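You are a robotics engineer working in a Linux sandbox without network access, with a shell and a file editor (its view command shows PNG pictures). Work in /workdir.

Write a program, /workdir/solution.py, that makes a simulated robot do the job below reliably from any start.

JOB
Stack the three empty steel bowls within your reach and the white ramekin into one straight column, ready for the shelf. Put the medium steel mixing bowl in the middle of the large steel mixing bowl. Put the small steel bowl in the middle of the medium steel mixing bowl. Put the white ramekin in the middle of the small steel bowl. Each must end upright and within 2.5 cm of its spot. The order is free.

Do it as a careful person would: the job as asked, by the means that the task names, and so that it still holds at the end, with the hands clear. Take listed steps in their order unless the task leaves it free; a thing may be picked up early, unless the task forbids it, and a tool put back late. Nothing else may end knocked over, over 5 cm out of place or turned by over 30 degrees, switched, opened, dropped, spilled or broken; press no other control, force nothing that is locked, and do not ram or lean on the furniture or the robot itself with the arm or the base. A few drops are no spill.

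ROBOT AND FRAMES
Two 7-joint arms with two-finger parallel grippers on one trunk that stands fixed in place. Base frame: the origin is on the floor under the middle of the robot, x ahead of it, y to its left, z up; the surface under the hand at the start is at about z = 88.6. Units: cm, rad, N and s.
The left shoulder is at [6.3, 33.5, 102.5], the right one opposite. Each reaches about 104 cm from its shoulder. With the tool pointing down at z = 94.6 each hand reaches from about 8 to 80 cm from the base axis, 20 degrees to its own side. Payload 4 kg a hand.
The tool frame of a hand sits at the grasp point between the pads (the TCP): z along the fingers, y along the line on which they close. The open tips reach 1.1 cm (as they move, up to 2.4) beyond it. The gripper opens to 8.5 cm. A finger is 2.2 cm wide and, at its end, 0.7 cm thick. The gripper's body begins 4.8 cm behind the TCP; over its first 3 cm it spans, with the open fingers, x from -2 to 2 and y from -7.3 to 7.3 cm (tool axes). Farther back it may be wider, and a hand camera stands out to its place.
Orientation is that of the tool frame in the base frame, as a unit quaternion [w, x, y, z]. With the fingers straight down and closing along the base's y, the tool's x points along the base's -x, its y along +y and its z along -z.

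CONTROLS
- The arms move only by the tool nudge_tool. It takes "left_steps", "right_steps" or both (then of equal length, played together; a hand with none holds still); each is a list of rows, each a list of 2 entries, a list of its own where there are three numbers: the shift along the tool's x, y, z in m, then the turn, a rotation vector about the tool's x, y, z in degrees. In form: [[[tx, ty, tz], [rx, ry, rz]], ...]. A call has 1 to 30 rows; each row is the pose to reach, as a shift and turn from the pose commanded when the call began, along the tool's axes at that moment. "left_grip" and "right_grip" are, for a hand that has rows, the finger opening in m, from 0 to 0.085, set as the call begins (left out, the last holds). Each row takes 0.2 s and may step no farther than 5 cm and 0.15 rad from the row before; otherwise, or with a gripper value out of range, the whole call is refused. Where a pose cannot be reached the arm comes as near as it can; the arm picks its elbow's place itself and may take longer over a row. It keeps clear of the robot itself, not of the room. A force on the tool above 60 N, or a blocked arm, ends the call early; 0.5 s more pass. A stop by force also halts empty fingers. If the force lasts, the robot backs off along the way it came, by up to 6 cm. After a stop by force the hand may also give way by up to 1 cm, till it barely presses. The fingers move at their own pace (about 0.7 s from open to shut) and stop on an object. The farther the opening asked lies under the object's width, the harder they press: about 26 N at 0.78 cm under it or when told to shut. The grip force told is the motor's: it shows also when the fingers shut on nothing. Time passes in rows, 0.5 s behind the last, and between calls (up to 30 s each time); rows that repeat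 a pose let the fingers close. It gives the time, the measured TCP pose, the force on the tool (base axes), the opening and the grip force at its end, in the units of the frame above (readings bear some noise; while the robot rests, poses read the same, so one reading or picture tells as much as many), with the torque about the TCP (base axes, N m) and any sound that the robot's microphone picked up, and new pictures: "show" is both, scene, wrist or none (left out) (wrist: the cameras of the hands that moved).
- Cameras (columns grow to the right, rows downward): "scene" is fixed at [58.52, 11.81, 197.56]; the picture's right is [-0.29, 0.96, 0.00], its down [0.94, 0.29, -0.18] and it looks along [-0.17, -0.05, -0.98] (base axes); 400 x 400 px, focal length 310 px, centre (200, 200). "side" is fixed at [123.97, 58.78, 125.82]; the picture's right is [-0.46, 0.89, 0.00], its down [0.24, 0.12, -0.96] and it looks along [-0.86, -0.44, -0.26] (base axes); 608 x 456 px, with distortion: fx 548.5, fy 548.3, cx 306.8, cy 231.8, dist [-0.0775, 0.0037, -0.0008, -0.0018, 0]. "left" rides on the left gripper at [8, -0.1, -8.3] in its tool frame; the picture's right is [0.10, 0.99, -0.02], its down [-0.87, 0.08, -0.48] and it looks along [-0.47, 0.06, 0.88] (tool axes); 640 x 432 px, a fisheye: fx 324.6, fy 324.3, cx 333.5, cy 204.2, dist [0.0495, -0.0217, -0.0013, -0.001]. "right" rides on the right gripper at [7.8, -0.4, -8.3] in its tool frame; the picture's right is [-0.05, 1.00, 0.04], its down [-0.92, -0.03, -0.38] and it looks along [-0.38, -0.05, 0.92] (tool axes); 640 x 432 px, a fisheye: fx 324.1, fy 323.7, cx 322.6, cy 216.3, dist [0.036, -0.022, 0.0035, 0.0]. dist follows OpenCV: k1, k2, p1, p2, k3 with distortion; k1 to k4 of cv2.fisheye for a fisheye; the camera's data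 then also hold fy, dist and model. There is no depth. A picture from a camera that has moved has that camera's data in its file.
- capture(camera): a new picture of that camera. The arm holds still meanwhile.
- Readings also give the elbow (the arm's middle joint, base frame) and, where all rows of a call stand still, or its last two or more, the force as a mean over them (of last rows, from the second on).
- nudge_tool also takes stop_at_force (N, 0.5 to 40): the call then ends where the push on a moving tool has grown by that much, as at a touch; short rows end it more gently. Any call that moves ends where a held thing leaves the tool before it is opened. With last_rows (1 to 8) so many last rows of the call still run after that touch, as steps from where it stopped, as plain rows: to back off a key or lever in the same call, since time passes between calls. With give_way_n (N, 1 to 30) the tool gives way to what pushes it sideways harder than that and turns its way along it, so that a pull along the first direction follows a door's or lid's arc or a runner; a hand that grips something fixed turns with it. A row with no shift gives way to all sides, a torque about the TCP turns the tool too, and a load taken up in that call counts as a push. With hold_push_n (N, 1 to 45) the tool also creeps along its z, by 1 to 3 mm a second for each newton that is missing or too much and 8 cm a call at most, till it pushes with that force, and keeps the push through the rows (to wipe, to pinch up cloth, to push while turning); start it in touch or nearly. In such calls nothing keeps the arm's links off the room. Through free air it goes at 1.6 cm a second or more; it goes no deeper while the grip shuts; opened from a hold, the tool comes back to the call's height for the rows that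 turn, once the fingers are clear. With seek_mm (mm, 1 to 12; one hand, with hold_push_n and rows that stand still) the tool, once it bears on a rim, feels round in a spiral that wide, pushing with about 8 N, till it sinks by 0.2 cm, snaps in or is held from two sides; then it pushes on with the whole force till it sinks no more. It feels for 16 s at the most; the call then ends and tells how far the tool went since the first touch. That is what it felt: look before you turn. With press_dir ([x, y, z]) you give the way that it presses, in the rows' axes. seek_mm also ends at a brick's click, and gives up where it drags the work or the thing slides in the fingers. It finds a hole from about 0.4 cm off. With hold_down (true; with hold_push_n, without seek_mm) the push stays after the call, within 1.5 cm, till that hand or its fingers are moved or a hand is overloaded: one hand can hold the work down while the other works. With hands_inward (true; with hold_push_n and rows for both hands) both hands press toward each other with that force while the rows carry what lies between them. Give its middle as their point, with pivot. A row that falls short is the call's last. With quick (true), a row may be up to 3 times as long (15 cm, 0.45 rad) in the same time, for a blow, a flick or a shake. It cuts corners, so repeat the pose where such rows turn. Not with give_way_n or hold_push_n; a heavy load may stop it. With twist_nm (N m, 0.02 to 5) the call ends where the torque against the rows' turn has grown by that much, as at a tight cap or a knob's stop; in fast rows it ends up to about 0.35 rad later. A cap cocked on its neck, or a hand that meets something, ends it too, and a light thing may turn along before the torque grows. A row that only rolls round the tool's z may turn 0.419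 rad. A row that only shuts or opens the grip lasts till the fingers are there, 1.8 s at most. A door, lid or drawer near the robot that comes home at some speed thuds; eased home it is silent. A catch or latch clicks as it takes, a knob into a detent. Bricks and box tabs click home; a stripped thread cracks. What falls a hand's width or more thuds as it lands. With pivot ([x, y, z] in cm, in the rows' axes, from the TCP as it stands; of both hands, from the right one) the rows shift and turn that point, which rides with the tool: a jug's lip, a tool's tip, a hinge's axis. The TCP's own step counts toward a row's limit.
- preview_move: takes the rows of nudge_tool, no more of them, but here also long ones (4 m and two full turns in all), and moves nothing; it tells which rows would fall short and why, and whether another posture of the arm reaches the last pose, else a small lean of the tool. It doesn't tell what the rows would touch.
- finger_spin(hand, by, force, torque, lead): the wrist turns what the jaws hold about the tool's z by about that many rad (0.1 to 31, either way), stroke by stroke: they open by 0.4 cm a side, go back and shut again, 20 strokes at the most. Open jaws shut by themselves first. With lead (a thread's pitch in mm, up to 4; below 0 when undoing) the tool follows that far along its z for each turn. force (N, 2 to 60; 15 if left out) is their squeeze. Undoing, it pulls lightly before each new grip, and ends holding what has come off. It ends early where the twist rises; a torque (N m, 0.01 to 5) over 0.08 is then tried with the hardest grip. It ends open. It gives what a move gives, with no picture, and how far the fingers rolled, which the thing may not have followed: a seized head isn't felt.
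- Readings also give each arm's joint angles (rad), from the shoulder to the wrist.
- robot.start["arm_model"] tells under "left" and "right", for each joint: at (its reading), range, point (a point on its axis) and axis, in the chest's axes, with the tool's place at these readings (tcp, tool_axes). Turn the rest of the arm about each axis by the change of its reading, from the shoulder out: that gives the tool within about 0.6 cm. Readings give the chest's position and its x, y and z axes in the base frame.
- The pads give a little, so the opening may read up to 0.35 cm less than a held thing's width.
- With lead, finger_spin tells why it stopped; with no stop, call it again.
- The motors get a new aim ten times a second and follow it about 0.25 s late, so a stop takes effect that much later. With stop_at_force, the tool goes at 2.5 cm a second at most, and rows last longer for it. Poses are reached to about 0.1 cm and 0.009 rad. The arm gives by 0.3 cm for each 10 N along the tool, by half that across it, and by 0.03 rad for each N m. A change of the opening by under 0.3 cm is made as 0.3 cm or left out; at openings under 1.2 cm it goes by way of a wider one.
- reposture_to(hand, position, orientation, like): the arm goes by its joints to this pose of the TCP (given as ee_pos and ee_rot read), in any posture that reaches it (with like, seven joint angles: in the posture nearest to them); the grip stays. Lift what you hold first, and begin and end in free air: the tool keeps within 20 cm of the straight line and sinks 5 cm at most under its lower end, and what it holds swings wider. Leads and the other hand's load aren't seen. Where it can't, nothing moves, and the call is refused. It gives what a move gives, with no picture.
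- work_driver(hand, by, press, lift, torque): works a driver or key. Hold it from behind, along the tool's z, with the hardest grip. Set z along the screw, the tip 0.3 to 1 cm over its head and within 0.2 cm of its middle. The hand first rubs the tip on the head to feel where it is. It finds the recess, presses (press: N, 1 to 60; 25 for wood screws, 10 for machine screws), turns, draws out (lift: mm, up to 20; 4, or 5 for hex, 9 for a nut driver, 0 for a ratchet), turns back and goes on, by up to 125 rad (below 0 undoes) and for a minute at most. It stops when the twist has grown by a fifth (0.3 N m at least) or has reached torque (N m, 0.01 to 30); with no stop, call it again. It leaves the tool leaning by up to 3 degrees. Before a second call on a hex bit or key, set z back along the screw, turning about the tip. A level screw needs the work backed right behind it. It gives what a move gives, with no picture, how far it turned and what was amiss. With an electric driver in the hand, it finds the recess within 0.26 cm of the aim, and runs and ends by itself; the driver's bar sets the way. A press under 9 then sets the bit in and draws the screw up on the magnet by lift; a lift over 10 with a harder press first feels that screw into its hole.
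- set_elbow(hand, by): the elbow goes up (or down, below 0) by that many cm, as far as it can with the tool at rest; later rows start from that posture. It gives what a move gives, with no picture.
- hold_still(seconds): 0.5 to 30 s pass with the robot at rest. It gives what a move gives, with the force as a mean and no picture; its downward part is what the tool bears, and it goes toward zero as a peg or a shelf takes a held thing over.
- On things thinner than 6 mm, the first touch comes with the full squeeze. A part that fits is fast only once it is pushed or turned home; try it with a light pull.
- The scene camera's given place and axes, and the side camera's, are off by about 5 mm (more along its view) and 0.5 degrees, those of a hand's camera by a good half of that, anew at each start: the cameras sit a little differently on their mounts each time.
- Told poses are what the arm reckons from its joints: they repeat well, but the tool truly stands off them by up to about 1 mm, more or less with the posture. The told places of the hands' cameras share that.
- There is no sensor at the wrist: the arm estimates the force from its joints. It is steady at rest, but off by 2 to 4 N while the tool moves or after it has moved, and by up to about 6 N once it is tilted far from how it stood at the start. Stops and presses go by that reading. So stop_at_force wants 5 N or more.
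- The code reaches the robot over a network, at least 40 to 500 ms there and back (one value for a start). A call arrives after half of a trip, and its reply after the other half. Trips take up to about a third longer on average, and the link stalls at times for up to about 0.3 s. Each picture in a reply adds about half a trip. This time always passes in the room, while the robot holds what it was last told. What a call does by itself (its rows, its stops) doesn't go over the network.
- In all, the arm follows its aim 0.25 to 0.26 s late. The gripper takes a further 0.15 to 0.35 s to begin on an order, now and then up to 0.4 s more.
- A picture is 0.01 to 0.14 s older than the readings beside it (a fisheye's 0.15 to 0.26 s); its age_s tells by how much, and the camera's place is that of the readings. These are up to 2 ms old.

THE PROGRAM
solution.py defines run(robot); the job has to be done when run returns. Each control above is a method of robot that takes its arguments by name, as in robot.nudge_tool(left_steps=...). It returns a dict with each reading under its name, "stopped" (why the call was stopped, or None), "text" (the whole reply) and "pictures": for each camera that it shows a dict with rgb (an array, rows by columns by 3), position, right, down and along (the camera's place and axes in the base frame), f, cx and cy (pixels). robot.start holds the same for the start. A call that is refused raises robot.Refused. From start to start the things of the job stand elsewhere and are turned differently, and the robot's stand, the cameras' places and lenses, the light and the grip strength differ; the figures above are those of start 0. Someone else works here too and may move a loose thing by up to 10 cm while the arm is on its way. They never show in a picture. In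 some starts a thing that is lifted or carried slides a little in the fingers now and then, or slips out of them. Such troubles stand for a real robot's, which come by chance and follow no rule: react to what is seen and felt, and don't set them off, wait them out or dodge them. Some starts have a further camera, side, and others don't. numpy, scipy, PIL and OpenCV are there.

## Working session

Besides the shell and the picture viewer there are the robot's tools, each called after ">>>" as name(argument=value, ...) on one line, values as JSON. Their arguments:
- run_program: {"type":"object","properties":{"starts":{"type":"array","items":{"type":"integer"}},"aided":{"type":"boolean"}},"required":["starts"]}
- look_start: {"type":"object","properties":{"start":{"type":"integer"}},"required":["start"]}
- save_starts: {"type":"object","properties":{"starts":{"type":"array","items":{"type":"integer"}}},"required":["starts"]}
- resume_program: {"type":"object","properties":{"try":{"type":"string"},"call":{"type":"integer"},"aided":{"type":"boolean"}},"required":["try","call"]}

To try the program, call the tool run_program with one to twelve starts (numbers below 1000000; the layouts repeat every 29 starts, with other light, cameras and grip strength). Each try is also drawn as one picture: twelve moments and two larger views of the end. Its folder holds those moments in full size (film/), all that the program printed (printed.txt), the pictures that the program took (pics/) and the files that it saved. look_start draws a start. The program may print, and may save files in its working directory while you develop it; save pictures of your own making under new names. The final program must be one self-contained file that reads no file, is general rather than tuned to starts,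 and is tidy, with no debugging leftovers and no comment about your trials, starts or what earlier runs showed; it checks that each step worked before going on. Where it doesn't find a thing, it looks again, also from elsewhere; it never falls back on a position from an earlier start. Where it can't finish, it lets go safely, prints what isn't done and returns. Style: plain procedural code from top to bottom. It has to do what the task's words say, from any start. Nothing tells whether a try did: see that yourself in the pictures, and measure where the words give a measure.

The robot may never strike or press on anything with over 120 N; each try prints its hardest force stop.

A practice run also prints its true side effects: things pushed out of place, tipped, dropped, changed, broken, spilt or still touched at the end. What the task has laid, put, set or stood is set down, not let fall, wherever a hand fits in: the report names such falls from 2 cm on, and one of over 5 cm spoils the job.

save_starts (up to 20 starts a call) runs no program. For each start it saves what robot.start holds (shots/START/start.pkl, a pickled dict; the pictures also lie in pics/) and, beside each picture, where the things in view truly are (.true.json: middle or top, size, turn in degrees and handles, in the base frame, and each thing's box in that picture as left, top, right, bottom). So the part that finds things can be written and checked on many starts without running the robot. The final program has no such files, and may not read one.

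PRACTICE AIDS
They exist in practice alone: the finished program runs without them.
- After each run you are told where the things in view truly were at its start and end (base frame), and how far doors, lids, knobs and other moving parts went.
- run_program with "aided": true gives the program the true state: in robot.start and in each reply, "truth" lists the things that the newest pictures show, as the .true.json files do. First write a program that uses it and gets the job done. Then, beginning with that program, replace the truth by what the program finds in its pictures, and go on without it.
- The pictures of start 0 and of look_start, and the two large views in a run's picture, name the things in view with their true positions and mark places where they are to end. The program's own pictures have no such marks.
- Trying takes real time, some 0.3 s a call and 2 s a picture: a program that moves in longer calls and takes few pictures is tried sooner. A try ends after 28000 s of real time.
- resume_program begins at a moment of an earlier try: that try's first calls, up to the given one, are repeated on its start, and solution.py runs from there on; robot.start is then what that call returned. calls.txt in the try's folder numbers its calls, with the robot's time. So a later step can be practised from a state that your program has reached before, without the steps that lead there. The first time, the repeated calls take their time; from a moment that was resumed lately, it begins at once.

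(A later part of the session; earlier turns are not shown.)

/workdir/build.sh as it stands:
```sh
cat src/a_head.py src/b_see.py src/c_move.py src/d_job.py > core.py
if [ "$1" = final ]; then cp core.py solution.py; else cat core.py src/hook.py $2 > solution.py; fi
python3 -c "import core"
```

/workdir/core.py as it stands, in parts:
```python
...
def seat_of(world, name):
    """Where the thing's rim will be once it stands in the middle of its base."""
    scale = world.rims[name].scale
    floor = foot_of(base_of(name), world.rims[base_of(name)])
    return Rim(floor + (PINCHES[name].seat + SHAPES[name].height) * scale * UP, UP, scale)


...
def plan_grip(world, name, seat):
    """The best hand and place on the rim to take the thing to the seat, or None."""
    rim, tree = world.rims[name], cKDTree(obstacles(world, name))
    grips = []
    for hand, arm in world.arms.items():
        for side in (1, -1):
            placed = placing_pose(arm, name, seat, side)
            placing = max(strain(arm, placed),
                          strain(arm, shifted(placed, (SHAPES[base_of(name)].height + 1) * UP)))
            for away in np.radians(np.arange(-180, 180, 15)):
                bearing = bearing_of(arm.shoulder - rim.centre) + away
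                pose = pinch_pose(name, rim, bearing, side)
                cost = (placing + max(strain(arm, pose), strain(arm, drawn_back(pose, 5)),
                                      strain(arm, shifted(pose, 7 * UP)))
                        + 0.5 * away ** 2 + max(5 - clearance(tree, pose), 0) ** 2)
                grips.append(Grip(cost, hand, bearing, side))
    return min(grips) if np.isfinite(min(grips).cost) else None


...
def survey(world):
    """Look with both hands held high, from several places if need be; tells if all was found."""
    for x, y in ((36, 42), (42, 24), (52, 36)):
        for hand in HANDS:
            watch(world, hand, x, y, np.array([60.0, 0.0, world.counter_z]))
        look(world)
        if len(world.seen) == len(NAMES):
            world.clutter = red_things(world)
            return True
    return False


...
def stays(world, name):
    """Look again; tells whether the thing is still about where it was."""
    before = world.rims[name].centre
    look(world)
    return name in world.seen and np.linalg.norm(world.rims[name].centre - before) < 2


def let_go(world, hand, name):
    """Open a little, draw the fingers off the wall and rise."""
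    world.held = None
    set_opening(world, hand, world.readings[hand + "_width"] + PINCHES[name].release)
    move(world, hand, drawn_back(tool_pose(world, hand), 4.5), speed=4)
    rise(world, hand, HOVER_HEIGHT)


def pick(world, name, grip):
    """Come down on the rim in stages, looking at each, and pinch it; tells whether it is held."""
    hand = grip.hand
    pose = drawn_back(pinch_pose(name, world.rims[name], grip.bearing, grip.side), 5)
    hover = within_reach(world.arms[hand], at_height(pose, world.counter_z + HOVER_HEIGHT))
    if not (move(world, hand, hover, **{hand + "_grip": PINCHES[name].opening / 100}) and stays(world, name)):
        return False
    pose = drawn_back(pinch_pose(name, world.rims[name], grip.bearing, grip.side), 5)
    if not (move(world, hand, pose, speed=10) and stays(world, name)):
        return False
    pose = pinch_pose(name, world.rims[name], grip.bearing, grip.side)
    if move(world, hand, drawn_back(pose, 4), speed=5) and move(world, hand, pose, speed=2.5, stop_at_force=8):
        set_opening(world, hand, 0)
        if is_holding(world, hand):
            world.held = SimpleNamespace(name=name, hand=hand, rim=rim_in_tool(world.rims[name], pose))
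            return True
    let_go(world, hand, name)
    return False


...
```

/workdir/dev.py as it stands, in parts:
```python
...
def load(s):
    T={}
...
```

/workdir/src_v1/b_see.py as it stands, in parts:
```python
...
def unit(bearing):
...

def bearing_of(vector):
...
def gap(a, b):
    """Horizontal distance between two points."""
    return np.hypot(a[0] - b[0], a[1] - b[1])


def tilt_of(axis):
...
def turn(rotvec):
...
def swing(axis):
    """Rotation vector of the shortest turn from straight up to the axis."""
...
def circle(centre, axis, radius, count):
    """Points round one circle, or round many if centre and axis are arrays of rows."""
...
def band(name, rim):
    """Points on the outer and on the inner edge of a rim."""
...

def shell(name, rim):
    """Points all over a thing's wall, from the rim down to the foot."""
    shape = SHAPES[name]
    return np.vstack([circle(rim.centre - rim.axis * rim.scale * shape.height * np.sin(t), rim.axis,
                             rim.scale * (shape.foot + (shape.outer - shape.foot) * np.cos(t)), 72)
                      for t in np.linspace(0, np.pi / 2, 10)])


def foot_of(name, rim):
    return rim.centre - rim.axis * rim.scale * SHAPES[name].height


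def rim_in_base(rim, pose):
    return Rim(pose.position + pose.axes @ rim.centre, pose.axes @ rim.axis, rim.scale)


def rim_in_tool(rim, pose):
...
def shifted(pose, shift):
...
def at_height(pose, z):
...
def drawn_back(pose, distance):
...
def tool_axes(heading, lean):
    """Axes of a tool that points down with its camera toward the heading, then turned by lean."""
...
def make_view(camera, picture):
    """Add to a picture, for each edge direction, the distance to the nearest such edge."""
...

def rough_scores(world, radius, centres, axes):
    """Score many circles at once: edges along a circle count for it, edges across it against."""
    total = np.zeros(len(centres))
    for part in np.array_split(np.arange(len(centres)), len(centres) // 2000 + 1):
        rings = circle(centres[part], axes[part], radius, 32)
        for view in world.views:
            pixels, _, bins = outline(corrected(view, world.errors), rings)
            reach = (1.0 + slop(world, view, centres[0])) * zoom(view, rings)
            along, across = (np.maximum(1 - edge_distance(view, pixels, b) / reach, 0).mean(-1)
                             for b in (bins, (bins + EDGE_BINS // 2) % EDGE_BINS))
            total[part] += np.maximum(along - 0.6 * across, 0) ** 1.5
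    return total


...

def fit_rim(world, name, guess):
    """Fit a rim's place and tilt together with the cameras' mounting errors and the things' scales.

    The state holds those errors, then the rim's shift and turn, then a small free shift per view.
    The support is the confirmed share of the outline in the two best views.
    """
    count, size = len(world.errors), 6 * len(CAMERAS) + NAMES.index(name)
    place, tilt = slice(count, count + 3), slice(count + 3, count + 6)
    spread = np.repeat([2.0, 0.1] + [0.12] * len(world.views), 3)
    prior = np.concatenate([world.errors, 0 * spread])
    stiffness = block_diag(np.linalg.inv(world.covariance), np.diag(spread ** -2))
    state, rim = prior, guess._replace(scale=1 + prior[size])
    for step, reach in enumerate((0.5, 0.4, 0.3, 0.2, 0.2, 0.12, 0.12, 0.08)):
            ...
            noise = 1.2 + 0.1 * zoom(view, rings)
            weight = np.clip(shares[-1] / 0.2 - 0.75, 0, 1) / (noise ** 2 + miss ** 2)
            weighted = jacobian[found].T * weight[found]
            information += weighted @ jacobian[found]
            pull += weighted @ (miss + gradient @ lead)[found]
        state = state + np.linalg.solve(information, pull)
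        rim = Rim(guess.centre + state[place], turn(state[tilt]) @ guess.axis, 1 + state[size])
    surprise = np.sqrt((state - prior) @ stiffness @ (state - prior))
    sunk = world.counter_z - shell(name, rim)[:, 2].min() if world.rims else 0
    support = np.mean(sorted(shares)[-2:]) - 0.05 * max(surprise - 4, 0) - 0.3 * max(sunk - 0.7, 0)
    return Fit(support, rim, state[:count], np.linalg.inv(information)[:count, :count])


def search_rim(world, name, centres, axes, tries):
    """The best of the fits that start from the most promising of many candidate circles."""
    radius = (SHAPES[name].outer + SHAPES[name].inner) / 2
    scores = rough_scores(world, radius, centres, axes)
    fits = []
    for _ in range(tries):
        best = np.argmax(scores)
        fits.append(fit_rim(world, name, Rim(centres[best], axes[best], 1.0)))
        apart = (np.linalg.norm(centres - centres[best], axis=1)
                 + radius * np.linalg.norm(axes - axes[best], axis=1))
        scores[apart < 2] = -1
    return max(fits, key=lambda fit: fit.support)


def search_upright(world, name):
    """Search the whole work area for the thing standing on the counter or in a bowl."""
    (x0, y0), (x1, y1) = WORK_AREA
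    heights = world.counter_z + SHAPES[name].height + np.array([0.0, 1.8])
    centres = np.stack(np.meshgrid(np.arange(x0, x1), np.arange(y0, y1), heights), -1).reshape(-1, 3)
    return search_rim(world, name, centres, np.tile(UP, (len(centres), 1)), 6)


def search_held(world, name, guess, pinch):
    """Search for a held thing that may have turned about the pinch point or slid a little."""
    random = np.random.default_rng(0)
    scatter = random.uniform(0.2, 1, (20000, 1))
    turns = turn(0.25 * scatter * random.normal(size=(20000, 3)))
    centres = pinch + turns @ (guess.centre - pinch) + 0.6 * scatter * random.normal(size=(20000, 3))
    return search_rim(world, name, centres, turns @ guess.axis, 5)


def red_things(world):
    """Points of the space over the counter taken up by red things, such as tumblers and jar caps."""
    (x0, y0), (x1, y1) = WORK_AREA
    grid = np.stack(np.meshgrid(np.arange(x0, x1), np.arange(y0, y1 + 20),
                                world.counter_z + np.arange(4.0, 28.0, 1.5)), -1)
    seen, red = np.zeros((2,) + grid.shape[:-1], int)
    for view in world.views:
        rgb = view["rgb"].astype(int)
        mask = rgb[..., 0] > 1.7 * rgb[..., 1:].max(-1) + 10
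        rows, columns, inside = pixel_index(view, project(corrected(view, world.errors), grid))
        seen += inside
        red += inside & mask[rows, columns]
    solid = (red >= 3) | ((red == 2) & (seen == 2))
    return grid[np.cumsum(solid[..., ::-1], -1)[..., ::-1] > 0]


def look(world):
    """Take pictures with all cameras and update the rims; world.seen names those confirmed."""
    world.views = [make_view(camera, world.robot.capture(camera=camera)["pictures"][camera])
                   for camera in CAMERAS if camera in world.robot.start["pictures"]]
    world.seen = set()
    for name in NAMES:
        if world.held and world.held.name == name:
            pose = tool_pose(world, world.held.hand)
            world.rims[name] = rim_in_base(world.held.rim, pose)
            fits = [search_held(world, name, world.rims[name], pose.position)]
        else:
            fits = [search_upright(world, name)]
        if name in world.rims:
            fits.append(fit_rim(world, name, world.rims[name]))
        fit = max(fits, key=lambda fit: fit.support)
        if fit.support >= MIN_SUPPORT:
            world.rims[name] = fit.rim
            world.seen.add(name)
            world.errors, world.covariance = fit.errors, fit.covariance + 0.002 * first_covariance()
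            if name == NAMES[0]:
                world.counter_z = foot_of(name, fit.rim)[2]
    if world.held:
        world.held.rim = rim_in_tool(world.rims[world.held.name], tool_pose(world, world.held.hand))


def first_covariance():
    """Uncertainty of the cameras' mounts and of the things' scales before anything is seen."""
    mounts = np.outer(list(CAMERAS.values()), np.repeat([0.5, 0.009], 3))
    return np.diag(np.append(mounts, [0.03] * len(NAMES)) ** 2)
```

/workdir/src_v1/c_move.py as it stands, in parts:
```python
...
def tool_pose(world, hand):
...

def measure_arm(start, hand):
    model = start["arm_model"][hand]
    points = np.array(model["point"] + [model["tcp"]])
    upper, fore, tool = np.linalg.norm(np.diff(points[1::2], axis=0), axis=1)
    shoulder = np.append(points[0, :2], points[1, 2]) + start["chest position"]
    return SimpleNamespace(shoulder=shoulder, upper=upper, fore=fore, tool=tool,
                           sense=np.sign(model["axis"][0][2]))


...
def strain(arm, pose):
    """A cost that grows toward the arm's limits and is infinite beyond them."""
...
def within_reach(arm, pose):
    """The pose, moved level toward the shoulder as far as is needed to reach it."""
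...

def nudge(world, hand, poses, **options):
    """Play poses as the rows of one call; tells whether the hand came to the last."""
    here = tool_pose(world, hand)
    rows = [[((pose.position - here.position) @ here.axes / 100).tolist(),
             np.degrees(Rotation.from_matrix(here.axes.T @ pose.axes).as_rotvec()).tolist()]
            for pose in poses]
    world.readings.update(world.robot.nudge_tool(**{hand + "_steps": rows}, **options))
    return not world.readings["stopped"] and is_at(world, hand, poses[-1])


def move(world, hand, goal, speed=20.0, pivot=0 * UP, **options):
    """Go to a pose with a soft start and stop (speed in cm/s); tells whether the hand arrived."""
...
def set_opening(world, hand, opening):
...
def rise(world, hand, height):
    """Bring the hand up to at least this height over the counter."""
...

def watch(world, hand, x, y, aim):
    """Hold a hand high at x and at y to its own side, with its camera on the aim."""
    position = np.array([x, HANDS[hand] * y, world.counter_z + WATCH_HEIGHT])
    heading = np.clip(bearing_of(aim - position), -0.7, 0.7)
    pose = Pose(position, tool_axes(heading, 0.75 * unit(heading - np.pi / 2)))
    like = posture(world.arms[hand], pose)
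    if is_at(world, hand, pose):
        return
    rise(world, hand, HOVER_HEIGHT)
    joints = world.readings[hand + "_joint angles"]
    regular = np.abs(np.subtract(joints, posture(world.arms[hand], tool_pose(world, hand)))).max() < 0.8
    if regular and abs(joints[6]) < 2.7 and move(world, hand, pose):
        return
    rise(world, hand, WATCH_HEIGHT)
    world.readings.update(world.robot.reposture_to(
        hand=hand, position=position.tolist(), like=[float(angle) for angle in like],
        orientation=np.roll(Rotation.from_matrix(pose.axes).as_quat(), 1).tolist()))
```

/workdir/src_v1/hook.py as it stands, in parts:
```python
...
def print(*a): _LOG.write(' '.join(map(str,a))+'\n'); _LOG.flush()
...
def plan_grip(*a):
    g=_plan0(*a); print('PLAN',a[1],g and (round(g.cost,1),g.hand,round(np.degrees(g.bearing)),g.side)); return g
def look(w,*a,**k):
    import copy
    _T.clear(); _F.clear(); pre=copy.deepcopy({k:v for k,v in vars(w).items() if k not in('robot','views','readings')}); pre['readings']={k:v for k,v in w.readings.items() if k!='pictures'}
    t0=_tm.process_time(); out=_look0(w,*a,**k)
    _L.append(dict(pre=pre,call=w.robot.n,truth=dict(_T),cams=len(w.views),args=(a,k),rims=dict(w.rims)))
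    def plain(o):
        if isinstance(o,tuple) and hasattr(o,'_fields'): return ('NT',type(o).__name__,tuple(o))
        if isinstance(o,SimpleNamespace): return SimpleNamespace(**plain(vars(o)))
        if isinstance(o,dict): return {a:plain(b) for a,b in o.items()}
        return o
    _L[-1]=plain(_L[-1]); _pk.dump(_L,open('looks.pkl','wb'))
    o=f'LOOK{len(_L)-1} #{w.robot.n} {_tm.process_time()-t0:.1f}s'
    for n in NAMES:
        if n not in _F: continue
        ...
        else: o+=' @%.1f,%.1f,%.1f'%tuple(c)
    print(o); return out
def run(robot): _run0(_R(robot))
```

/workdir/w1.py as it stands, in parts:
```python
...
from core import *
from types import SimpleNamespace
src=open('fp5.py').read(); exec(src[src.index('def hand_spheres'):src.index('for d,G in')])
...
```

View /workdir/pics/a.png

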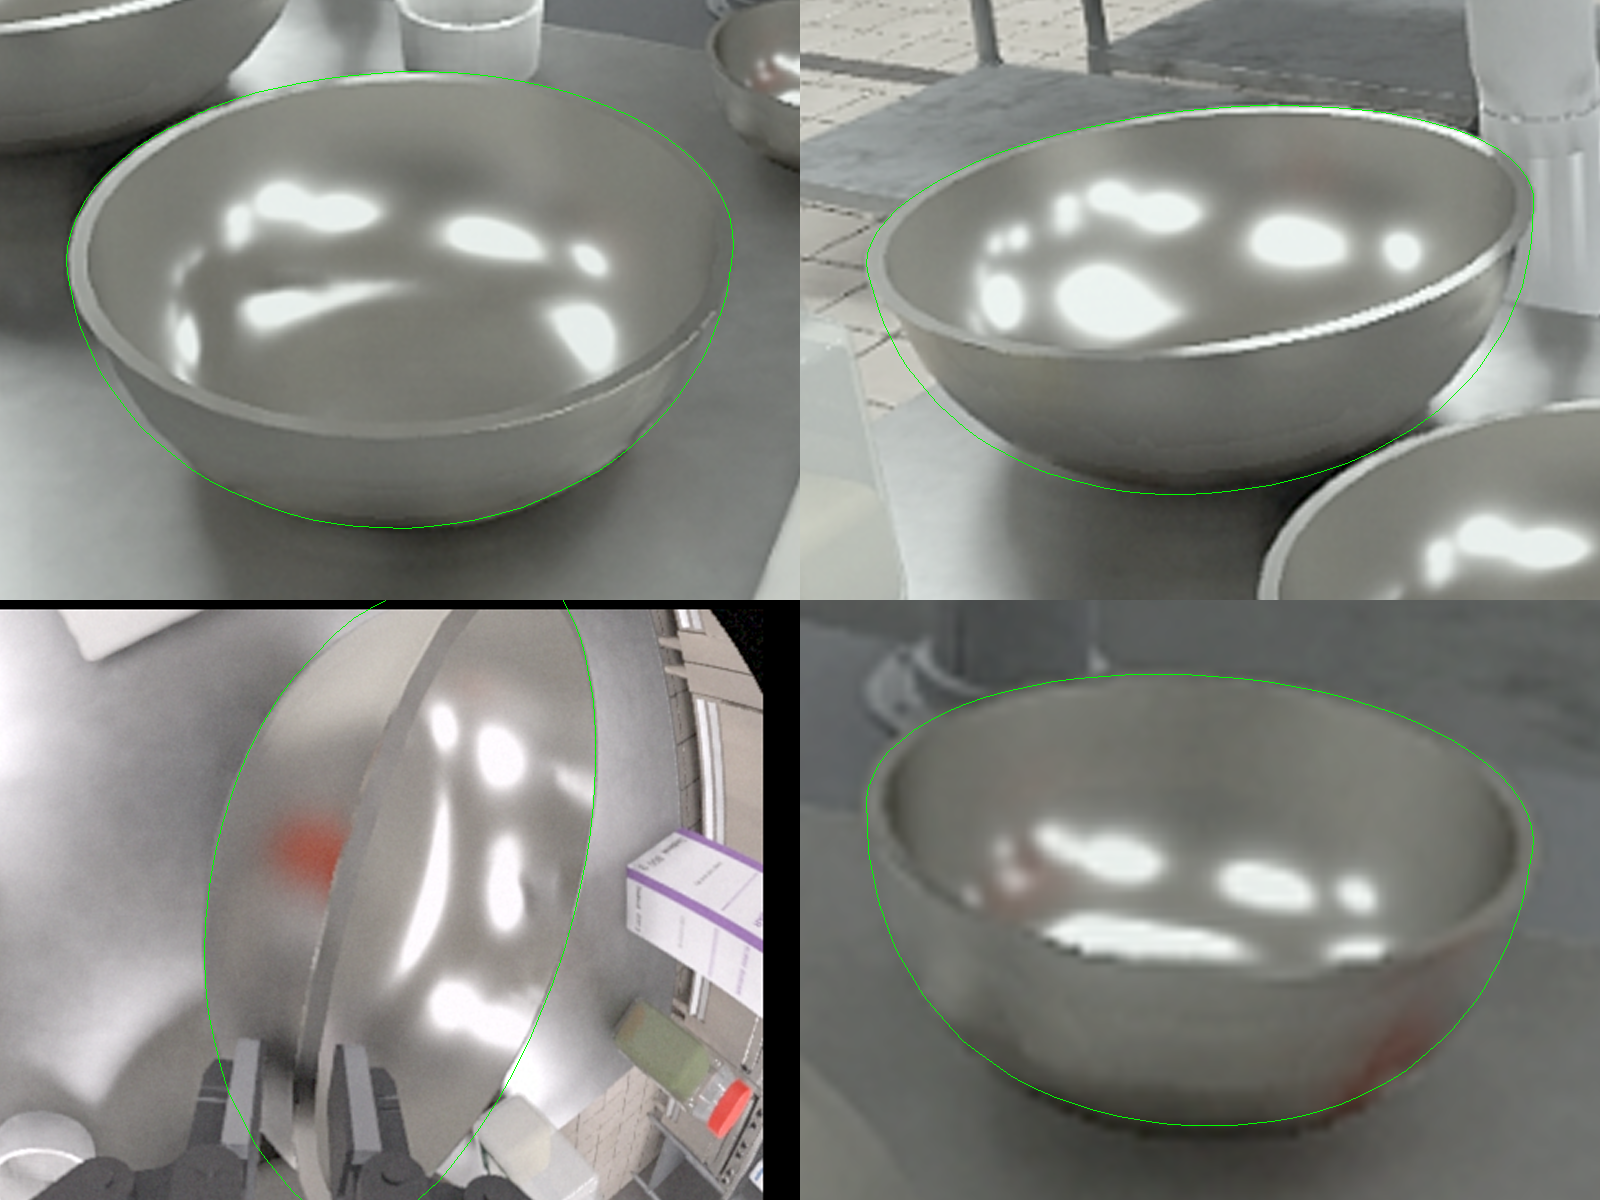

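```bash
cd /workdir && cat > src/a_head.py <<'E'
"""Nest the medium bowl, the small bowl and the ramekin in the large bowl.

Each thing is found by fitting the circular band of its rim to the edges in all cameras. It is
pinched by its wall, measured again in the hand, centred over its base and set down by touch.
Lengths are in cm and angles in rad, in the base frame.
"""
from collections import namedtuple
from types import SimpleNamespace

import cv2
import numpy as np
from scipy.linalg import block_diag
from scipy.spatial import cKDTree
from scipy.spatial.transform import Rotation

# Nominal radii of the rim band and of the foot, and the height; the true scale is measured.
Shape = namedtuple("Shape", "outer inner foot height")
SHAPES = {
    "large bowl": Shape(16.97, 16.13, 6.8, 11.6),
    "medium bowl": Shape(13.47, 12.78, 5.5, 8.9),
    "small bowl": Shape(6.92, 6.52, 2.8, 5.5),
    "ramekin": Shape(4.28, 3.86, 4.1, 4.2),
}
NAMES = list(SHAPES)                   # from the bottom of the column to its top

# How a thing is pinched: the radius of the pinch at the rim, the fingers' lean, the TCP's depth
# under the rim and the opening to come with. The slim pinch is for a thing close to another.
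Pinch = namedtuple("Pinch", "radius lean depth opening")
DEEP_PINCHES = {
    "medium bowl": Pinch(12.5, 0.38, 1.8, 5.0),
    "small bowl": Pinch(6.5, 0.30, 0.5, 4.0),
    "ramekin": Pinch(3.9, 0.05, -0.2, 3.6),
}
SLIM_PINCHES = {
    "medium bowl": Pinch(12.0, 0.10, -0.3, 2.6),
    "small bowl": Pinch(6.3, 0.15, -0.4, 2.4),
    "ramekin": Pinch(3.7, 0.05, -0.6, 2.2),
}

# How a thing is set down: its foot's height over that of its base, and how far the pinched side
# is tipped up meanwhile to keep the knuckles off the base's rim.
Seating = namedtuple("Seating", "height tip")
SEATINGS = {
    "medium bowl": Seating(0.4, 0.14),
    "small bowl": Seating(0.4, 0.12),
    "ramekin": Seating(1.3, 0.0),
}

Rim = namedtuple("Rim", "centre axis scale")
Fit = namedtuple("Fit", "support rim errors covariance")
Pose = namedtuple("Pose", "position axes")
Grip = namedtuple("Grip", "cost hand pinch bearing side")

HANDS = {"left": 1, "right": -1}       # sign of y on that hand's side
CAMERAS = {"scene": 1.0, "side": 1.0, "left": 0.6, "right": 0.6}   # relative mounting error
UP = np.array([0.0, 0.0, 1.0])
ROUGH_COUNTER_Z = 89.0                 # only seeds the first search
WORK_AREA = ((20.0, -55.0), (100.0, 58.0))
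SHARED_AREA = ((36.0, -15.0), (62.0, 24.0))                        # what both hands reach well
EDGE_BINS = 12
TRACK_SUPPORT = 0.25                   # confirms a thing where it is expected
FIND_SUPPORT = 0.35                    # finds a thing in a new place
MAX_OFFSET = 1.7                       # from the middle of the base, for a thing to count as placed
MAX_TILT = 0.16
MAX_SAG = 0.25                         # of a thing in the fingers
MAX_STRETCH = 71.5                     # from shoulder to wrist
FINGERTIP = 2.4                        # beyond the TCP, when shut
HOVER_HEIGHT = 24.0                    # of an empty hand over the counter
WATCH_HEIGHT = 35.0
MAX_TRANSFERS = 20
E
python3 - <<'E'
s=open('src/b_see.py').read()
def rep(a,b):
    global s
    assert s.count(a)==1,a
    s=s.replace(a,b)
rep('''    """Horizontal distance between two points."""
    return np.hypot(a[0] - b[0], a[1] - b[1])''','''    """Horizontal distance between points."""
    return np.hypot(a[..., 0] - b[..., 0], a[..., 1] - b[..., 1])''')
rep(s[s.index('def shell'):s.index('def foot_of')],'''def shell(name, rim, rings=10, count=72):
    """Points all over a thing's wall, from the rim down to the foot."""
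    shape = SHAPES[name]
    return np.concatenate([
        circle(rim.centre - rim.axis * rim.scale * shape.height * np.sin(t), rim.axis,
               rim.scale * (shape.foot + (shape.inner - shape.foot) * np.cos(t)), count)
        for t in np.linspace(0, np.pi / 2, rings)], -2)


''')
rep('''def rim_in_base''','''def area_points(area, step, z):
    (x0, y0), (x1, y1) = area
    return np.stack(np.meshgrid(np.arange(x0, x1, step), np.arange(y0, y1, step), z), -1).reshape(-1, 3)


def rim_in_base''')
rep('''    The support is the confirmed share of the outline in the two best views.''','''    The support tells how much of the outline the views agree on.''')
rep('''    sunk = world.counter_z - shell(name, rim)[:, 2].min() if world.rims else 0
    support = np.mean(sorted(shares)[-2:]) - 0.05 * max(surprise - 4, 0) - 0.3 * max(sunk - 0.7, 0)
''','''    support = (np.sort(shares)[-3:] @ [0.25, 0.5, 0.3] - 0.05 * max(surprise - 4, 0)
               - implausibility(world, name, rim))
''')
rep('''def fit_rim''','''def air_under(world, name, rim):
    """How high a thing hangs over the counter or the larger bowls; also for arrays of rims."""
    points = shell(name, rim, 4, 16)
    floor = np.full(points.shape[:-1], world.counter_z)
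    for other in NAMES[:NAMES.index(name)]:
        if other in world.rims and not is_held(world, other):
            bowl, shape = world.rims[other], SHAPES[other]
            out = (gap(points, bowl.centre) / bowl.scale - shape.foot) / (shape.inner - shape.foot)
            wall = bowl.centre[2] - bowl.scale * shape.height * np.sqrt(1 - np.clip(out, 0, 1) ** 2)
            over = (out < 1) & (gap(rim.centre, bowl.centre) < shape.inner)[..., None]
            floor = np.where(over, np.maximum(floor, wall), floor)
    return (points[..., 2] - floor).min(-1)


def implausibility(world, name, rim):
    """A penalty for a thing that would be sunk into its support, or would float without a hand."""
    if not world.rims:
        return 0.0
    air = air_under(world, name, rim)
    floating = 0 if is_held(world, name) else np.clip(air - 1.5, 0, 1.5)
    return 0.15 * max(-air - 0.8, 0) + 0.1 * floating


def fit_rim''')
rep(s[s.index('def search_rim'):s.index('def red_things')],'''def search_rim(world, name, centres, axes, tries):
    """The best of the fits that start from the most promising of many candidate circles."""
    scores = rough_scores(world, name, centres, axes)
    fits = []
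    for _ in range(tries):
        best = np.argmax(scores)
        fits.append(fit_rim(world, name, Rim(centres[best], axes[best], 1.0)))
        apart = (np.linalg.norm(centres - centres[best], axis=1)
                 + SHAPES[name].inner * np.linalg.norm(axes - axes[best], axis=1))
        scores[apart < 2] = -1
    return max(fits, key=lambda fit: fit.support)


def search_upright(world, name):
    """Search the whole work area for the thing standing on the counter or in a bowl."""
    centres = area_points(WORK_AREA, 1, world.counter_z + SHAPES[name].height + np.array([0.0, 1.8]))
    return search_rim(world, name, centres, np.tile(UP, (len(centres), 1)), 6)


def search_tilted(world, name):
    """Search round the thing's last place for it lying aslant on the counter or in a bowl."""
    centres, axes = [], []
    for _ in range(60):
        places = world.rims[name].centre + world.random.normal(size=(5000, 3)) * world.random.uniform(2, 12)
        axes.append(turn(world.random.normal(size=(5000, 3)) * world.random.uniform(0.1, 0.6)) @ UP)
        centres.append(places - np.outer(air_under(world, name, Rim(places, axes[-1], 1.0)) - 0.4, UP))
    return search_rim(world, name, np.vstack(centres), np.vstack(axes), 12)


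def search_held(world, name):
    """Search for the held thing, which may have turned about the pinch point or slid a little."""
    guess, pinch = world.rims[name], tool_pose(world, world.held.hand).position
    scatter = world.random.uniform(0.2, 1, (20000, 1)) * world.random.normal(size=(2, 20000, 3))
    turns = turn(0.25 * scatter[0])
    return search_rim(world, name, pinch + turns @ (guess.centre - pinch) + 0.6 * scatter[1], turns @ guess.axis, 5)


''')
rep('''def rough_scores(world, radius, centres, axes):
    """Score many circles at once: edges along a circle count for it, edges across it against."""
''','''def rough_scores(world, name, centres, axes):
    """Score many rims at once: edges along a circle count for it, edges across it against."""
    radius = (SHAPES[name].outer + SHAPES[name].inner) / 2
''')
rep(s[s.index('def look'):s.index('def first_cov')],'''def locate(world, name):
    """The fit of a thing to the newest pictures, with a preference for its last place, or None."""
    fits = [search_held(world, name) if is_held(world, name) else search_upright(world, name)]
    last = world.rims.get(name)

    def margin(fit):
        expected = last and np.linalg.norm(fit.rim.centre - last.centre) < 1
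        return fit.support - (TRACK_SUPPORT if expected else FIND_SUPPORT)

    if last:
        fits.append(fit_rim(world, name, last))
    if name in world.unsettled:
        fits.append(search_tilted(world, name))
    best = max(fits, key=lambda fit: fit.support + margin(fit))
    return best if margin(best) > 0 else None


def look(world):
    """Take pictures with all cameras and update the rims; world.seen names those confirmed."""
    world.views = [make_view(camera, world.robot.capture(camera=camera)["pictures"][camera])
                   for camera in CAMERAS if camera in world.robot.start["pictures"]]
    world.seen = set()
    if world.held:
        world.rims[world.held.name] = rim_in_base(world.held.rim, tool_pose(world, world.held.hand))
    for name in NAMES:
        fit = locate(world, name)
        if fit:
            world.rims[name] = fit.rim
            world.seen.add(name)
        if fit and fit.support > FIND_SUPPORT:
            world.errors, world.covariance = fit.errors, fit.covariance + 0.002 * first_covariance()
            if name == NAMES[0]:
                world.counter_z = foot_of(name, fit.rim)[2]
    world.unsettled -= world.seen
    if world.held:
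        world.held.rim = rim_in_tool(world.rims[world.held.name], tool_pose(world, world.held.hand))


''')
open('src/b_see.py','w').write(s)

s=open('src/c_move.py').read()
rep(s[s.index('def watch'):s.index('    like = posture')],'''def watch(world, hand, x, y):
    """Hold a hand high at x and at y to its own side, with its camera on the work area."""
    sign = HANDS[hand]
    position = np.array([x, sign * y, world.counter_z + WATCH_HEIGHT])
    pose = Pose(position, tool_axes(sign * np.pi / 4, 0.85 * unit(-sign * np.pi / 4 - np.pi / 2)))
''')
rep('''def measure_arm''','''def is_held(world, name):
    return bool(world.held) and world.held.name == name


def measure_arm''')
rep('''    return not world.readings["stopped"] and is_at''','''    if world.held and world.held.hand == hand and not is_pinching(world, hand):
        world.unsettled.add(world.held.name)
        world.held = None
        return False
    return not world.readings["stopped"] and is_at''')
rep('''def nudge(world, hand, poses, **options):
    """Play poses as the rows of one call; tells whether the hand came to the last."""''','''def is_pinching(world, hand):
    return 0.1 < world.readings[hand + "_width"] < 3.0 and "left the tool" not in str(world.readings["stopped"])


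def nudge(world, hand, poses, **options):
    """Play poses as the rows of one call; tells whether the hand came to the last, with its load."""''')
open('src/c_move.py','w').write(s)
E
cat > src/d_job.py <<'E'


# ---------------------------------------------------------------- choosing grips

def base_of(name):
    return NAMES[NAMES.index(name) - 1]


def seat_of(world, name):
    """Where the thing's rim will be once it stands in the middle of its base."""
    scale = world.rims[name].scale
    floor = foot_of(base_of(name), world.rims[base_of(name)])
    return Rim(floor + (SEATINGS[name].height + SHAPES[name].height) * scale * UP, UP, scale)


def tipped(name, rim, bearing):
    """An upright rim, rocked on the edge of its foot so that the side at the bearing is up."""
    rock = turn(SEATINGS[name].tip * unit(bearing - np.pi / 2))
    edge = foot_of(name, rim) - SHAPES[name].foot * unit(bearing)
    return Rim(edge + rock @ (rim.centre - edge), rock @ UP, rim.scale)


def pinch_pose(rim, grip):
    """The tool astride the wall at the grip's bearing, with the camera to the grip's side."""
    tilted, tangent = turn(swing(rim.axis)), unit(grip.bearing + np.pi / 2)
    axes = tilted @ tool_axes(grip.bearing + grip.side * np.pi / 2, grip.pinch.lean * tangent)
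    edge = rim.centre + grip.pinch.radius * rim.scale * tilted @ unit(grip.bearing)
    return drawn_back(Pose(edge, axes), -grip.pinch.depth)


def arrival(world, name, seat, grip):
    """The rim and the tool as the thing touches its seat, pinched on the side toward the shoulder."""
    bearing = bearing_of(world.arms[grip.hand].shoulder - seat.centre)
    rim = tipped(name, seat, bearing)
    return rim, pinch_pose(rim, grip._replace(bearing=bearing))


def hand_spheres(opening):
    """The gripper and its camera as spheres in tool axes: x, y, z, radius."""
    half = opening / 2
    finger = ((half + 0.4, 1.6, 0.6), (half + 0.7, 0.0, 0.8), (half + 2.2, -2.8, 1.2),
              (half / 2 + 3.7, -5.0, 1.6), (half / 4 + 4.8, -7.5, 1.9))
    return np.array([[0, side * y, z, radius] for side in (1, -1) for y, z, radius in finger]
                    + [[8.5, 0, -9.5, 3.0], [-4.5, 0, -11, 2.5], [0, 0, -11, 4.5], [0, 0, -19, 5.0]])


def obstacles(world, name):
    """A search tree of points on everything but the named thing."""
    return cKDTree(np.vstack([world.clutter] + [shell(other, rim) for other, rim in world.rims.items()
                                                if other != name]))


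def clearance(world, tree, pose, opening):
    """Least distance from the hand, on its way in to the pose, to the obstacles and the counter."""
    spheres = hand_spheres(opening)
    centres = np.array([drawn_back(pose, back).position + spheres[:, :3] @ pose.axes.T for back in (0, 2, 4)])
    return (np.minimum(tree.query(centres)[0], centres[..., 2] - world.counter_z + 3) - spheres[:, 3]).min()


def plan_grip(world, name, seat):
    """The best hand and place on the rim to take the thing to the seat, or None."""
    rim, tree = world.rims[name], obstacles(world, name)
    grips = []
    for hand, side, (pinch, cost), away in product(
            HANDS, (1, -1), ((DEEP_PINCHES[name], 0), (SLIM_PINCHES[name], 12)), np.radians(range(-180, 180, 15))):
        arm = world.arms[hand]
        grip = Grip(cost, hand, pinch, bearing_of(arm.shoulder - rim.centre) + away, side)
        start, end = pinch_pose(rim, grip), arrival(world, name, seat, grip)[1]
        room = clearance(world, tree, start, pinch.opening)
        cost += 0.5 * away ** 2 + max(4 - room, 0) ** 2 + 30 * max(0.5 - room, 0)
        cost += max(strain(arm, pose) for pose in (start, drawn_back(start, 6), shifted(start, 7 * UP)))
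        cost += max(strain(arm, shifted(end, lift * UP)) for lift in (0, SHAPES[base_of(name)].height + 1))
        grips.append(grip._replace(cost=cost))
    return min(grips) if np.isfinite(min(grips).cost) else None


def free_spot(world, name):
    """Where the thing's rim would be on the roomiest piece of counter that both hands reach."""
    scale = world.rims[name].scale
    spots = area_points(SHARED_AREA, 2, world.counter_z + SHAPES[name].height * scale)
    room = np.min([obstacles(world, name).query(spots)[0]]
                  + [gap(spots, rim.centre) - SHAPES[other].outer
                     for other, rim in world.rims.items() if other != name], 0)
    merit = np.minimum(room - SHAPES[name].outer, 7) - 0.05 * gap(spots, spots.mean(0))
    return Rim(spots[np.argmax(merit)], UP, scale)


# ---------------------------------------------------------------- the steps of the job

def survey(world):
    """Look with both hands held high, from several places if need be; tells if all was found."""
    for x, y in ((36, 42), (42, 24), (52, 36), (34, 55)):
        for hand in HANDS:
            watch(world, hand, x, y)
        look(world)
        if len(world.seen) == len(NAMES):
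            world.clutter = red_things(world)
            return True
        world.unsettled = set(world.rims) - world.seen
    return False


def stays(world, name):
    """Look again; tells whether the thing is still about where it was."""
    before = world.rims[name].centre
    look(world)
    return name in world.seen and np.linalg.norm(world.rims[name].centre - before) < 2


def let_go(world, hand):
    """Open a little, draw the fingers off the wall and rise."""
    if world.held:
        world.held = None
        set_opening(world, hand, world.readings[hand + "_width"] + 1)
    move(world, hand, within_reach(world.arms[hand], drawn_back(tool_pose(world, hand), 5.5)), speed=3)
    rise(world, hand, HOVER_HEIGHT)


def pick(world, name, grip):
    """Come down on the rim in stages, looking at each, and pinch it; tells whether it is held."""
    hand, short = grip.hand, grip.pinch.depth + FINGERTIP + 2
    hover = at_height(drawn_back(pinch_pose(world.rims[name], grip), short), world.counter_z + HOVER_HEIGHT)
    if not (move(world, hand, within_reach(world.arms[hand], hover), **{hand + "_grip": grip.pinch.opening / 100})
            and stays(world, name)
            and move(world, hand, drawn_back(pinch_pose(world.rims[name], grip), short), speed=5, stop_at_force=10)
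            and stays(world, name)):
        return False
    pose = pinch_pose(world.rims[name], grip)
    if not (move(world, hand, drawn_back(pose, short - 1), speed=5)
            and move(world, hand, pose, speed=2.5, stop_at_force=8)):
        return False
    set_opening(world, hand, 0)
    if not is_pinching(world, hand):
        set_opening(world, hand, grip.pinch.opening)
        return False
    rim = rim_in_tool(world.rims[name], pose)
    world.held = SimpleNamespace(name=name, hand=hand, rim=rim, first_rim=rim)
    return True


def hold_is_sound(world):
    """Tells whether the held thing has neither sagged nor slid far toward the fingertips."""
    held = world.held
    edges = [band(held.name, rim)[1] for rim in (held.first_rim, held.rim)]
    first, now = (FINGERTIP - edge[np.argmin(np.linalg.norm(edge, axis=1)), 2] for edge in edges)
    return now > 0.55 * first and held.rim.axis @ held.first_rim.axis > np.cos(MAX_SAG)


def holding_pose(world, pose, rim):
    """The tool pose, near the given one, that stands the held thing as the rim would stand."""
    held = world.held
    twist = np.cross(pose.axes @ held.rim.axis, rim.axis)
    axes = turn(twist * MAX_SAG / max(np.linalg.norm(twist), MAX_SAG)) @ pose.axes
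    pose = Pose(foot_of(held.name, rim) - axes @ foot_of(held.name, held.rim), axes)
    lowest = [shell(held.name, each)[:, 2].min() for each in (rim, rim_in_base(held.rim, pose))]
    return shifted(pose, (lowest[0] - lowest[1]) * UP)


def over_the_bowls(world, pose):
    """The pose at the height at which the held thing clears the largest bowl."""
    lowest = shell(world.held.name, rim_in_base(world.held.rim, pose))[:, 2].min()
    top = band(NAMES[0], world.rims[NAMES[0]])[..., 2].max()
    return within_reach(world.arms[world.held.hand], shifted(pose, (top + 3 - lowest) * UP))


def touch_down(world, pose):
    """Lower the held thing slowly through the pose until it rests; tells whether it does."""
    hand = world.held.hand
    move(world, hand, shifted(pose, 1.2 * UP), speed=2.5, stop_at_force=8)
    for _ in range(3):
        if not world.held or move(world, hand, shifted(pose, -2.5 * UP), speed=0.8, stop_at_force=5):
            return False
        if tool_pose(world, hand).position[2] < pose.position[2] + 0.8:
            break
    return bool(world.held)


def carry_and_place(world, name, grip, spot):
    """Take the held thing to its base, or to a spot if given; tells whether it was set down there."""
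    hand, source, start = grip.hand, world.rims[name], tool_pose(world, grip.hand)

    def goal():
        rim, pose = arrival(world, name, spot or seat_of(world, name), grip)
        return holding_pose(world, pose, rim)

    move(world, hand, over_the_bowls(world, start), speed=8)
    if not world.held:
        return False
    look(world)
    for _ in range(4 if hold_is_sound(world) else 0):
        if world.held and move(world, hand, over_the_bowls(world, goal()), speed=14, pivot=world.held.rim.centre):
            look(world)
            pose = goal()
            if all(move(world, hand, shifted(pose, height * UP), speed=5, pivot=world.held.rim.centre, stop_at_force=9)
                   for height in (SHAPES[base_of(name)].height + 1, 2.5)):
                look(world)
                if gap(goal().position, pose.position) < 2.5:
                    return touch_down(world, goal())
        if world.held and move(world, hand, over_the_bowls(world, tool_pose(world, hand)), speed=8):
            look(world)
    if world.held:
        back = holding_pose(world, start, source)
        if move(world, hand, over_the_bowls(world, back), speed=10, pivot=world.held.rim.centre):
            touch_down(world, back)
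    return False


def transfer(world, name, spot=None):
    """Try once to move a thing to its base or to a spot; tells whether a hand reaches both ends."""
    seat = spot or seat_of(world, name)
    grip = plan_grip(world, name, seat)
    if not grip:
        return False
    idle = next(hand for hand in HANDS if hand != grip.hand)
    watch(world, idle, 36, max([42] + [HANDS[idle] * rim.centre[1] + 30 for rim in (world.rims[name], seat)]))
    if pick(world, name, grip):
        world.set_down.discard(name)
        if carry_and_place(world, name, grip, spot):
            world.set_down.add(name)
            world.rims[name] = spot or seat_of(world, name)
    let_go(world, grip.hand)
    if world.unsettled:
        world.seen = set()
    else:
        look(world)
    return True


def is_placed(world, name):
    rim, seat = world.rims[name], seat_of(world, name)
    return (gap(foot_of(name, rim), seat.centre) < MAX_OFFSET and tilt_of(rim.axis) < MAX_TILT
            and abs(rim.centre[2] - seat.centre[2]) < MAX_OFFSET)


def lies_in(world, name, other):
    return gap(world.rims[name].centre, world.rims[other].centre) < SHAPES[other].inner


def unfinished(world):
    return [name for name in SEATINGS if not (name in world.set_down and name in world.seen and is_placed(world, name))]


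def build_column(world):
    """Work from the bottom up, clearing away whatever lies in a bowl before its turn."""
    for _ in range(MAX_TRANSFERS):
        if len(world.seen) < len(NAMES) or not unfinished(world):
            if not survey(world) or not unfinished(world):
                return
        name = unfinished(world)[0]
        in_the_way = [other for other in NAMES[NAMES.index(name) + 1:]
                      if lies_in(world, other, name) or lies_in(world, other, base_of(name))]
        if in_the_way:
            name = in_the_way[-1]
        elif transfer(world, name):
            continue
        if not transfer(world, name, free_spot(world, name)):
            return


def run(robot):
    world = SimpleNamespace(
        robot=robot, readings=dict(robot.start), arms={hand: measure_arm(robot.start, hand) for hand in HANDS},
        errors=np.zeros(len(first_covariance())), covariance=first_covariance(), random=np.random.default_rng(0),
        counter_z=ROUGH_COUNTER_Z, clutter=np.empty((0, 3)), views=[], rims={}, held=None,
        seen=set(), unsettled=set(), set_down=set())
    build_column(world)
    for name in unfinished(world):
        print(f"Not done: the {name} does not stand in the middle of the {base_of(name)}.")
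E
python3 - <<'E'
s=open('/workdir/src/hook.py').read()
s=s.replace("round(np.degrees(g.bearing)),g.side))","round(np.degrees(g.bearing)),g.side,g.pinch.depth),a[2].centre.round(1))")
s=s.replace("    print(o); return out","""    if w.held:
        e=band(w.held.name,w.held.rim)[1]; o+=' HOLD z%.1f sag%.0f'%(e[np.argmin(np.linalg.norm(e,axis=1)),2],np.degrees(np.arccos(min(1,w.held.rim.axis@w.held.first_rim.axis))))+' lean%.0f'%np.degrees(np.arcsin(abs(w.held.rim.axis[1])))
    print(o); return out""")
open('/workdir/src/hook.py','w').write(s)
E
sed -i 's/^from types import SimpleNamespace/from itertools import product\nfrom types import SimpleNamespace/' src/a_head.py && sh build.sh
```

```text
(no output)
```

>>> run_program(starts=[8,12], aided=true)

```text
start 8: the program ran to its end; ended at 243 s after 145 calls; force stops 0; side effects: none; picture: runs/007_start8/film.png
truly, at the start (base frame, cm): steel mixing bowl middle [68.0, 9.6, 93.2], turned -9.0 degrees; line bowl top [52.5, -23.8, 89.2], turned -170.0 degrees; small steel bowl middle [38.2, 18.8, 91.6], turned -150.0 degrees; bowl m top [68.0, 9.6, 89.2], turned -9.0 degrees; ramekin middle [38.6, -3.1, 90.9], turned -85.0 degrees; bowl s top [38.2, 18.8, 89.2], turned -150.0 degrees; red tumbler middle [35.2, 35.7, 95.6], turned -126.0 degrees; large steel mixing bowl middle [52.5, -23.8, 94.6], turned -170.0 degrees; white vinegar bottle middle [39.3, 61.4, 101.2], turned 155.0 degrees
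truly, at the end (base frame, cm): steel mixing bowl middle [52.6, -23.7, 93.6], turned -43.0 degrees; line bowl top [52.7, -23.8, 89.2], turned -170.0 degrees; small steel bowl middle [52.4, -23.6, 92.4], turned -178.0 degrees; bowl m top [52.6, -23.7, 89.6], turned -43.0 degrees; ramekin middle [52.4, -23.6, 93.0], turned -102.0 degrees; bowl s top [52.4, -23.6, 90.0], turned -178.0 degrees; red tumbler middle [35.2, 35.7, 95.6], turned -126.0 degrees; white vinegar bottle middle [39.3, 61.4, 101.2], turned 155.0 degrees; large steel mixing bowl middle [52.7, -23.8, 94.6], turned -170.0 degrees

start 12: the program ran to its end; ended at 233 s after 130 calls; force stops 0; side effects: none; picture: runs/007_start12/film.png
truly, at the start (base frame, cm): steel mixing bowl middle [60.1, 8.2, 92.7], turned 165.0 degrees; line bowl top [45.5, -25.7, 88.6], turned -65.0 degrees; small steel bowl middle [34.5, 17.9, 91.0], turned -20.0 degrees; bowl m top [60.1, 8.2, 88.6], turned 165.0 degrees; ramekin middle [32.6, 1.8, 90.4], turned 125.0 degrees; bowl s top [34.5, 17.9, 88.6], turned -20.0 degrees; large steel mixing bowl middle [45.5, -25.7, 94.0], turned -65.0 degrees; red tumbler middle [35.2, 32.8, 95.0], turned 171.0 degrees; garlic powder jar middle [77.2, -29.7, 98.4], turned -143.0 degrees
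truly, at the end (base frame, cm): steel mixing bowl middle [45.3, -25.5, 93.1], turned 137.0 degrees; line bowl top [45.3, -25.7, 88.6], turned -65.0 degrees; small steel bowl middle [45.4, -25.5, 91.8], turned -57.0 degrees; bowl m top [45.3, -25.5, 89.0], turned 137.0 degrees; ramekin middle [45.4, -25.4, 92.5], turned 94.0 degrees; bowl s top [45.4, -25.5, 89.4], turned -57.0 degrees; red tumbler middle [35.2, 32.8, 95.0], turned 171.0 degrees; white vinegar bottle middle [32.0, 62.9, 101.7], turned 175.0 degrees; large steel mixing bowl middle [45.3, -25.7, 94.0], turned -65.0 degrees
```

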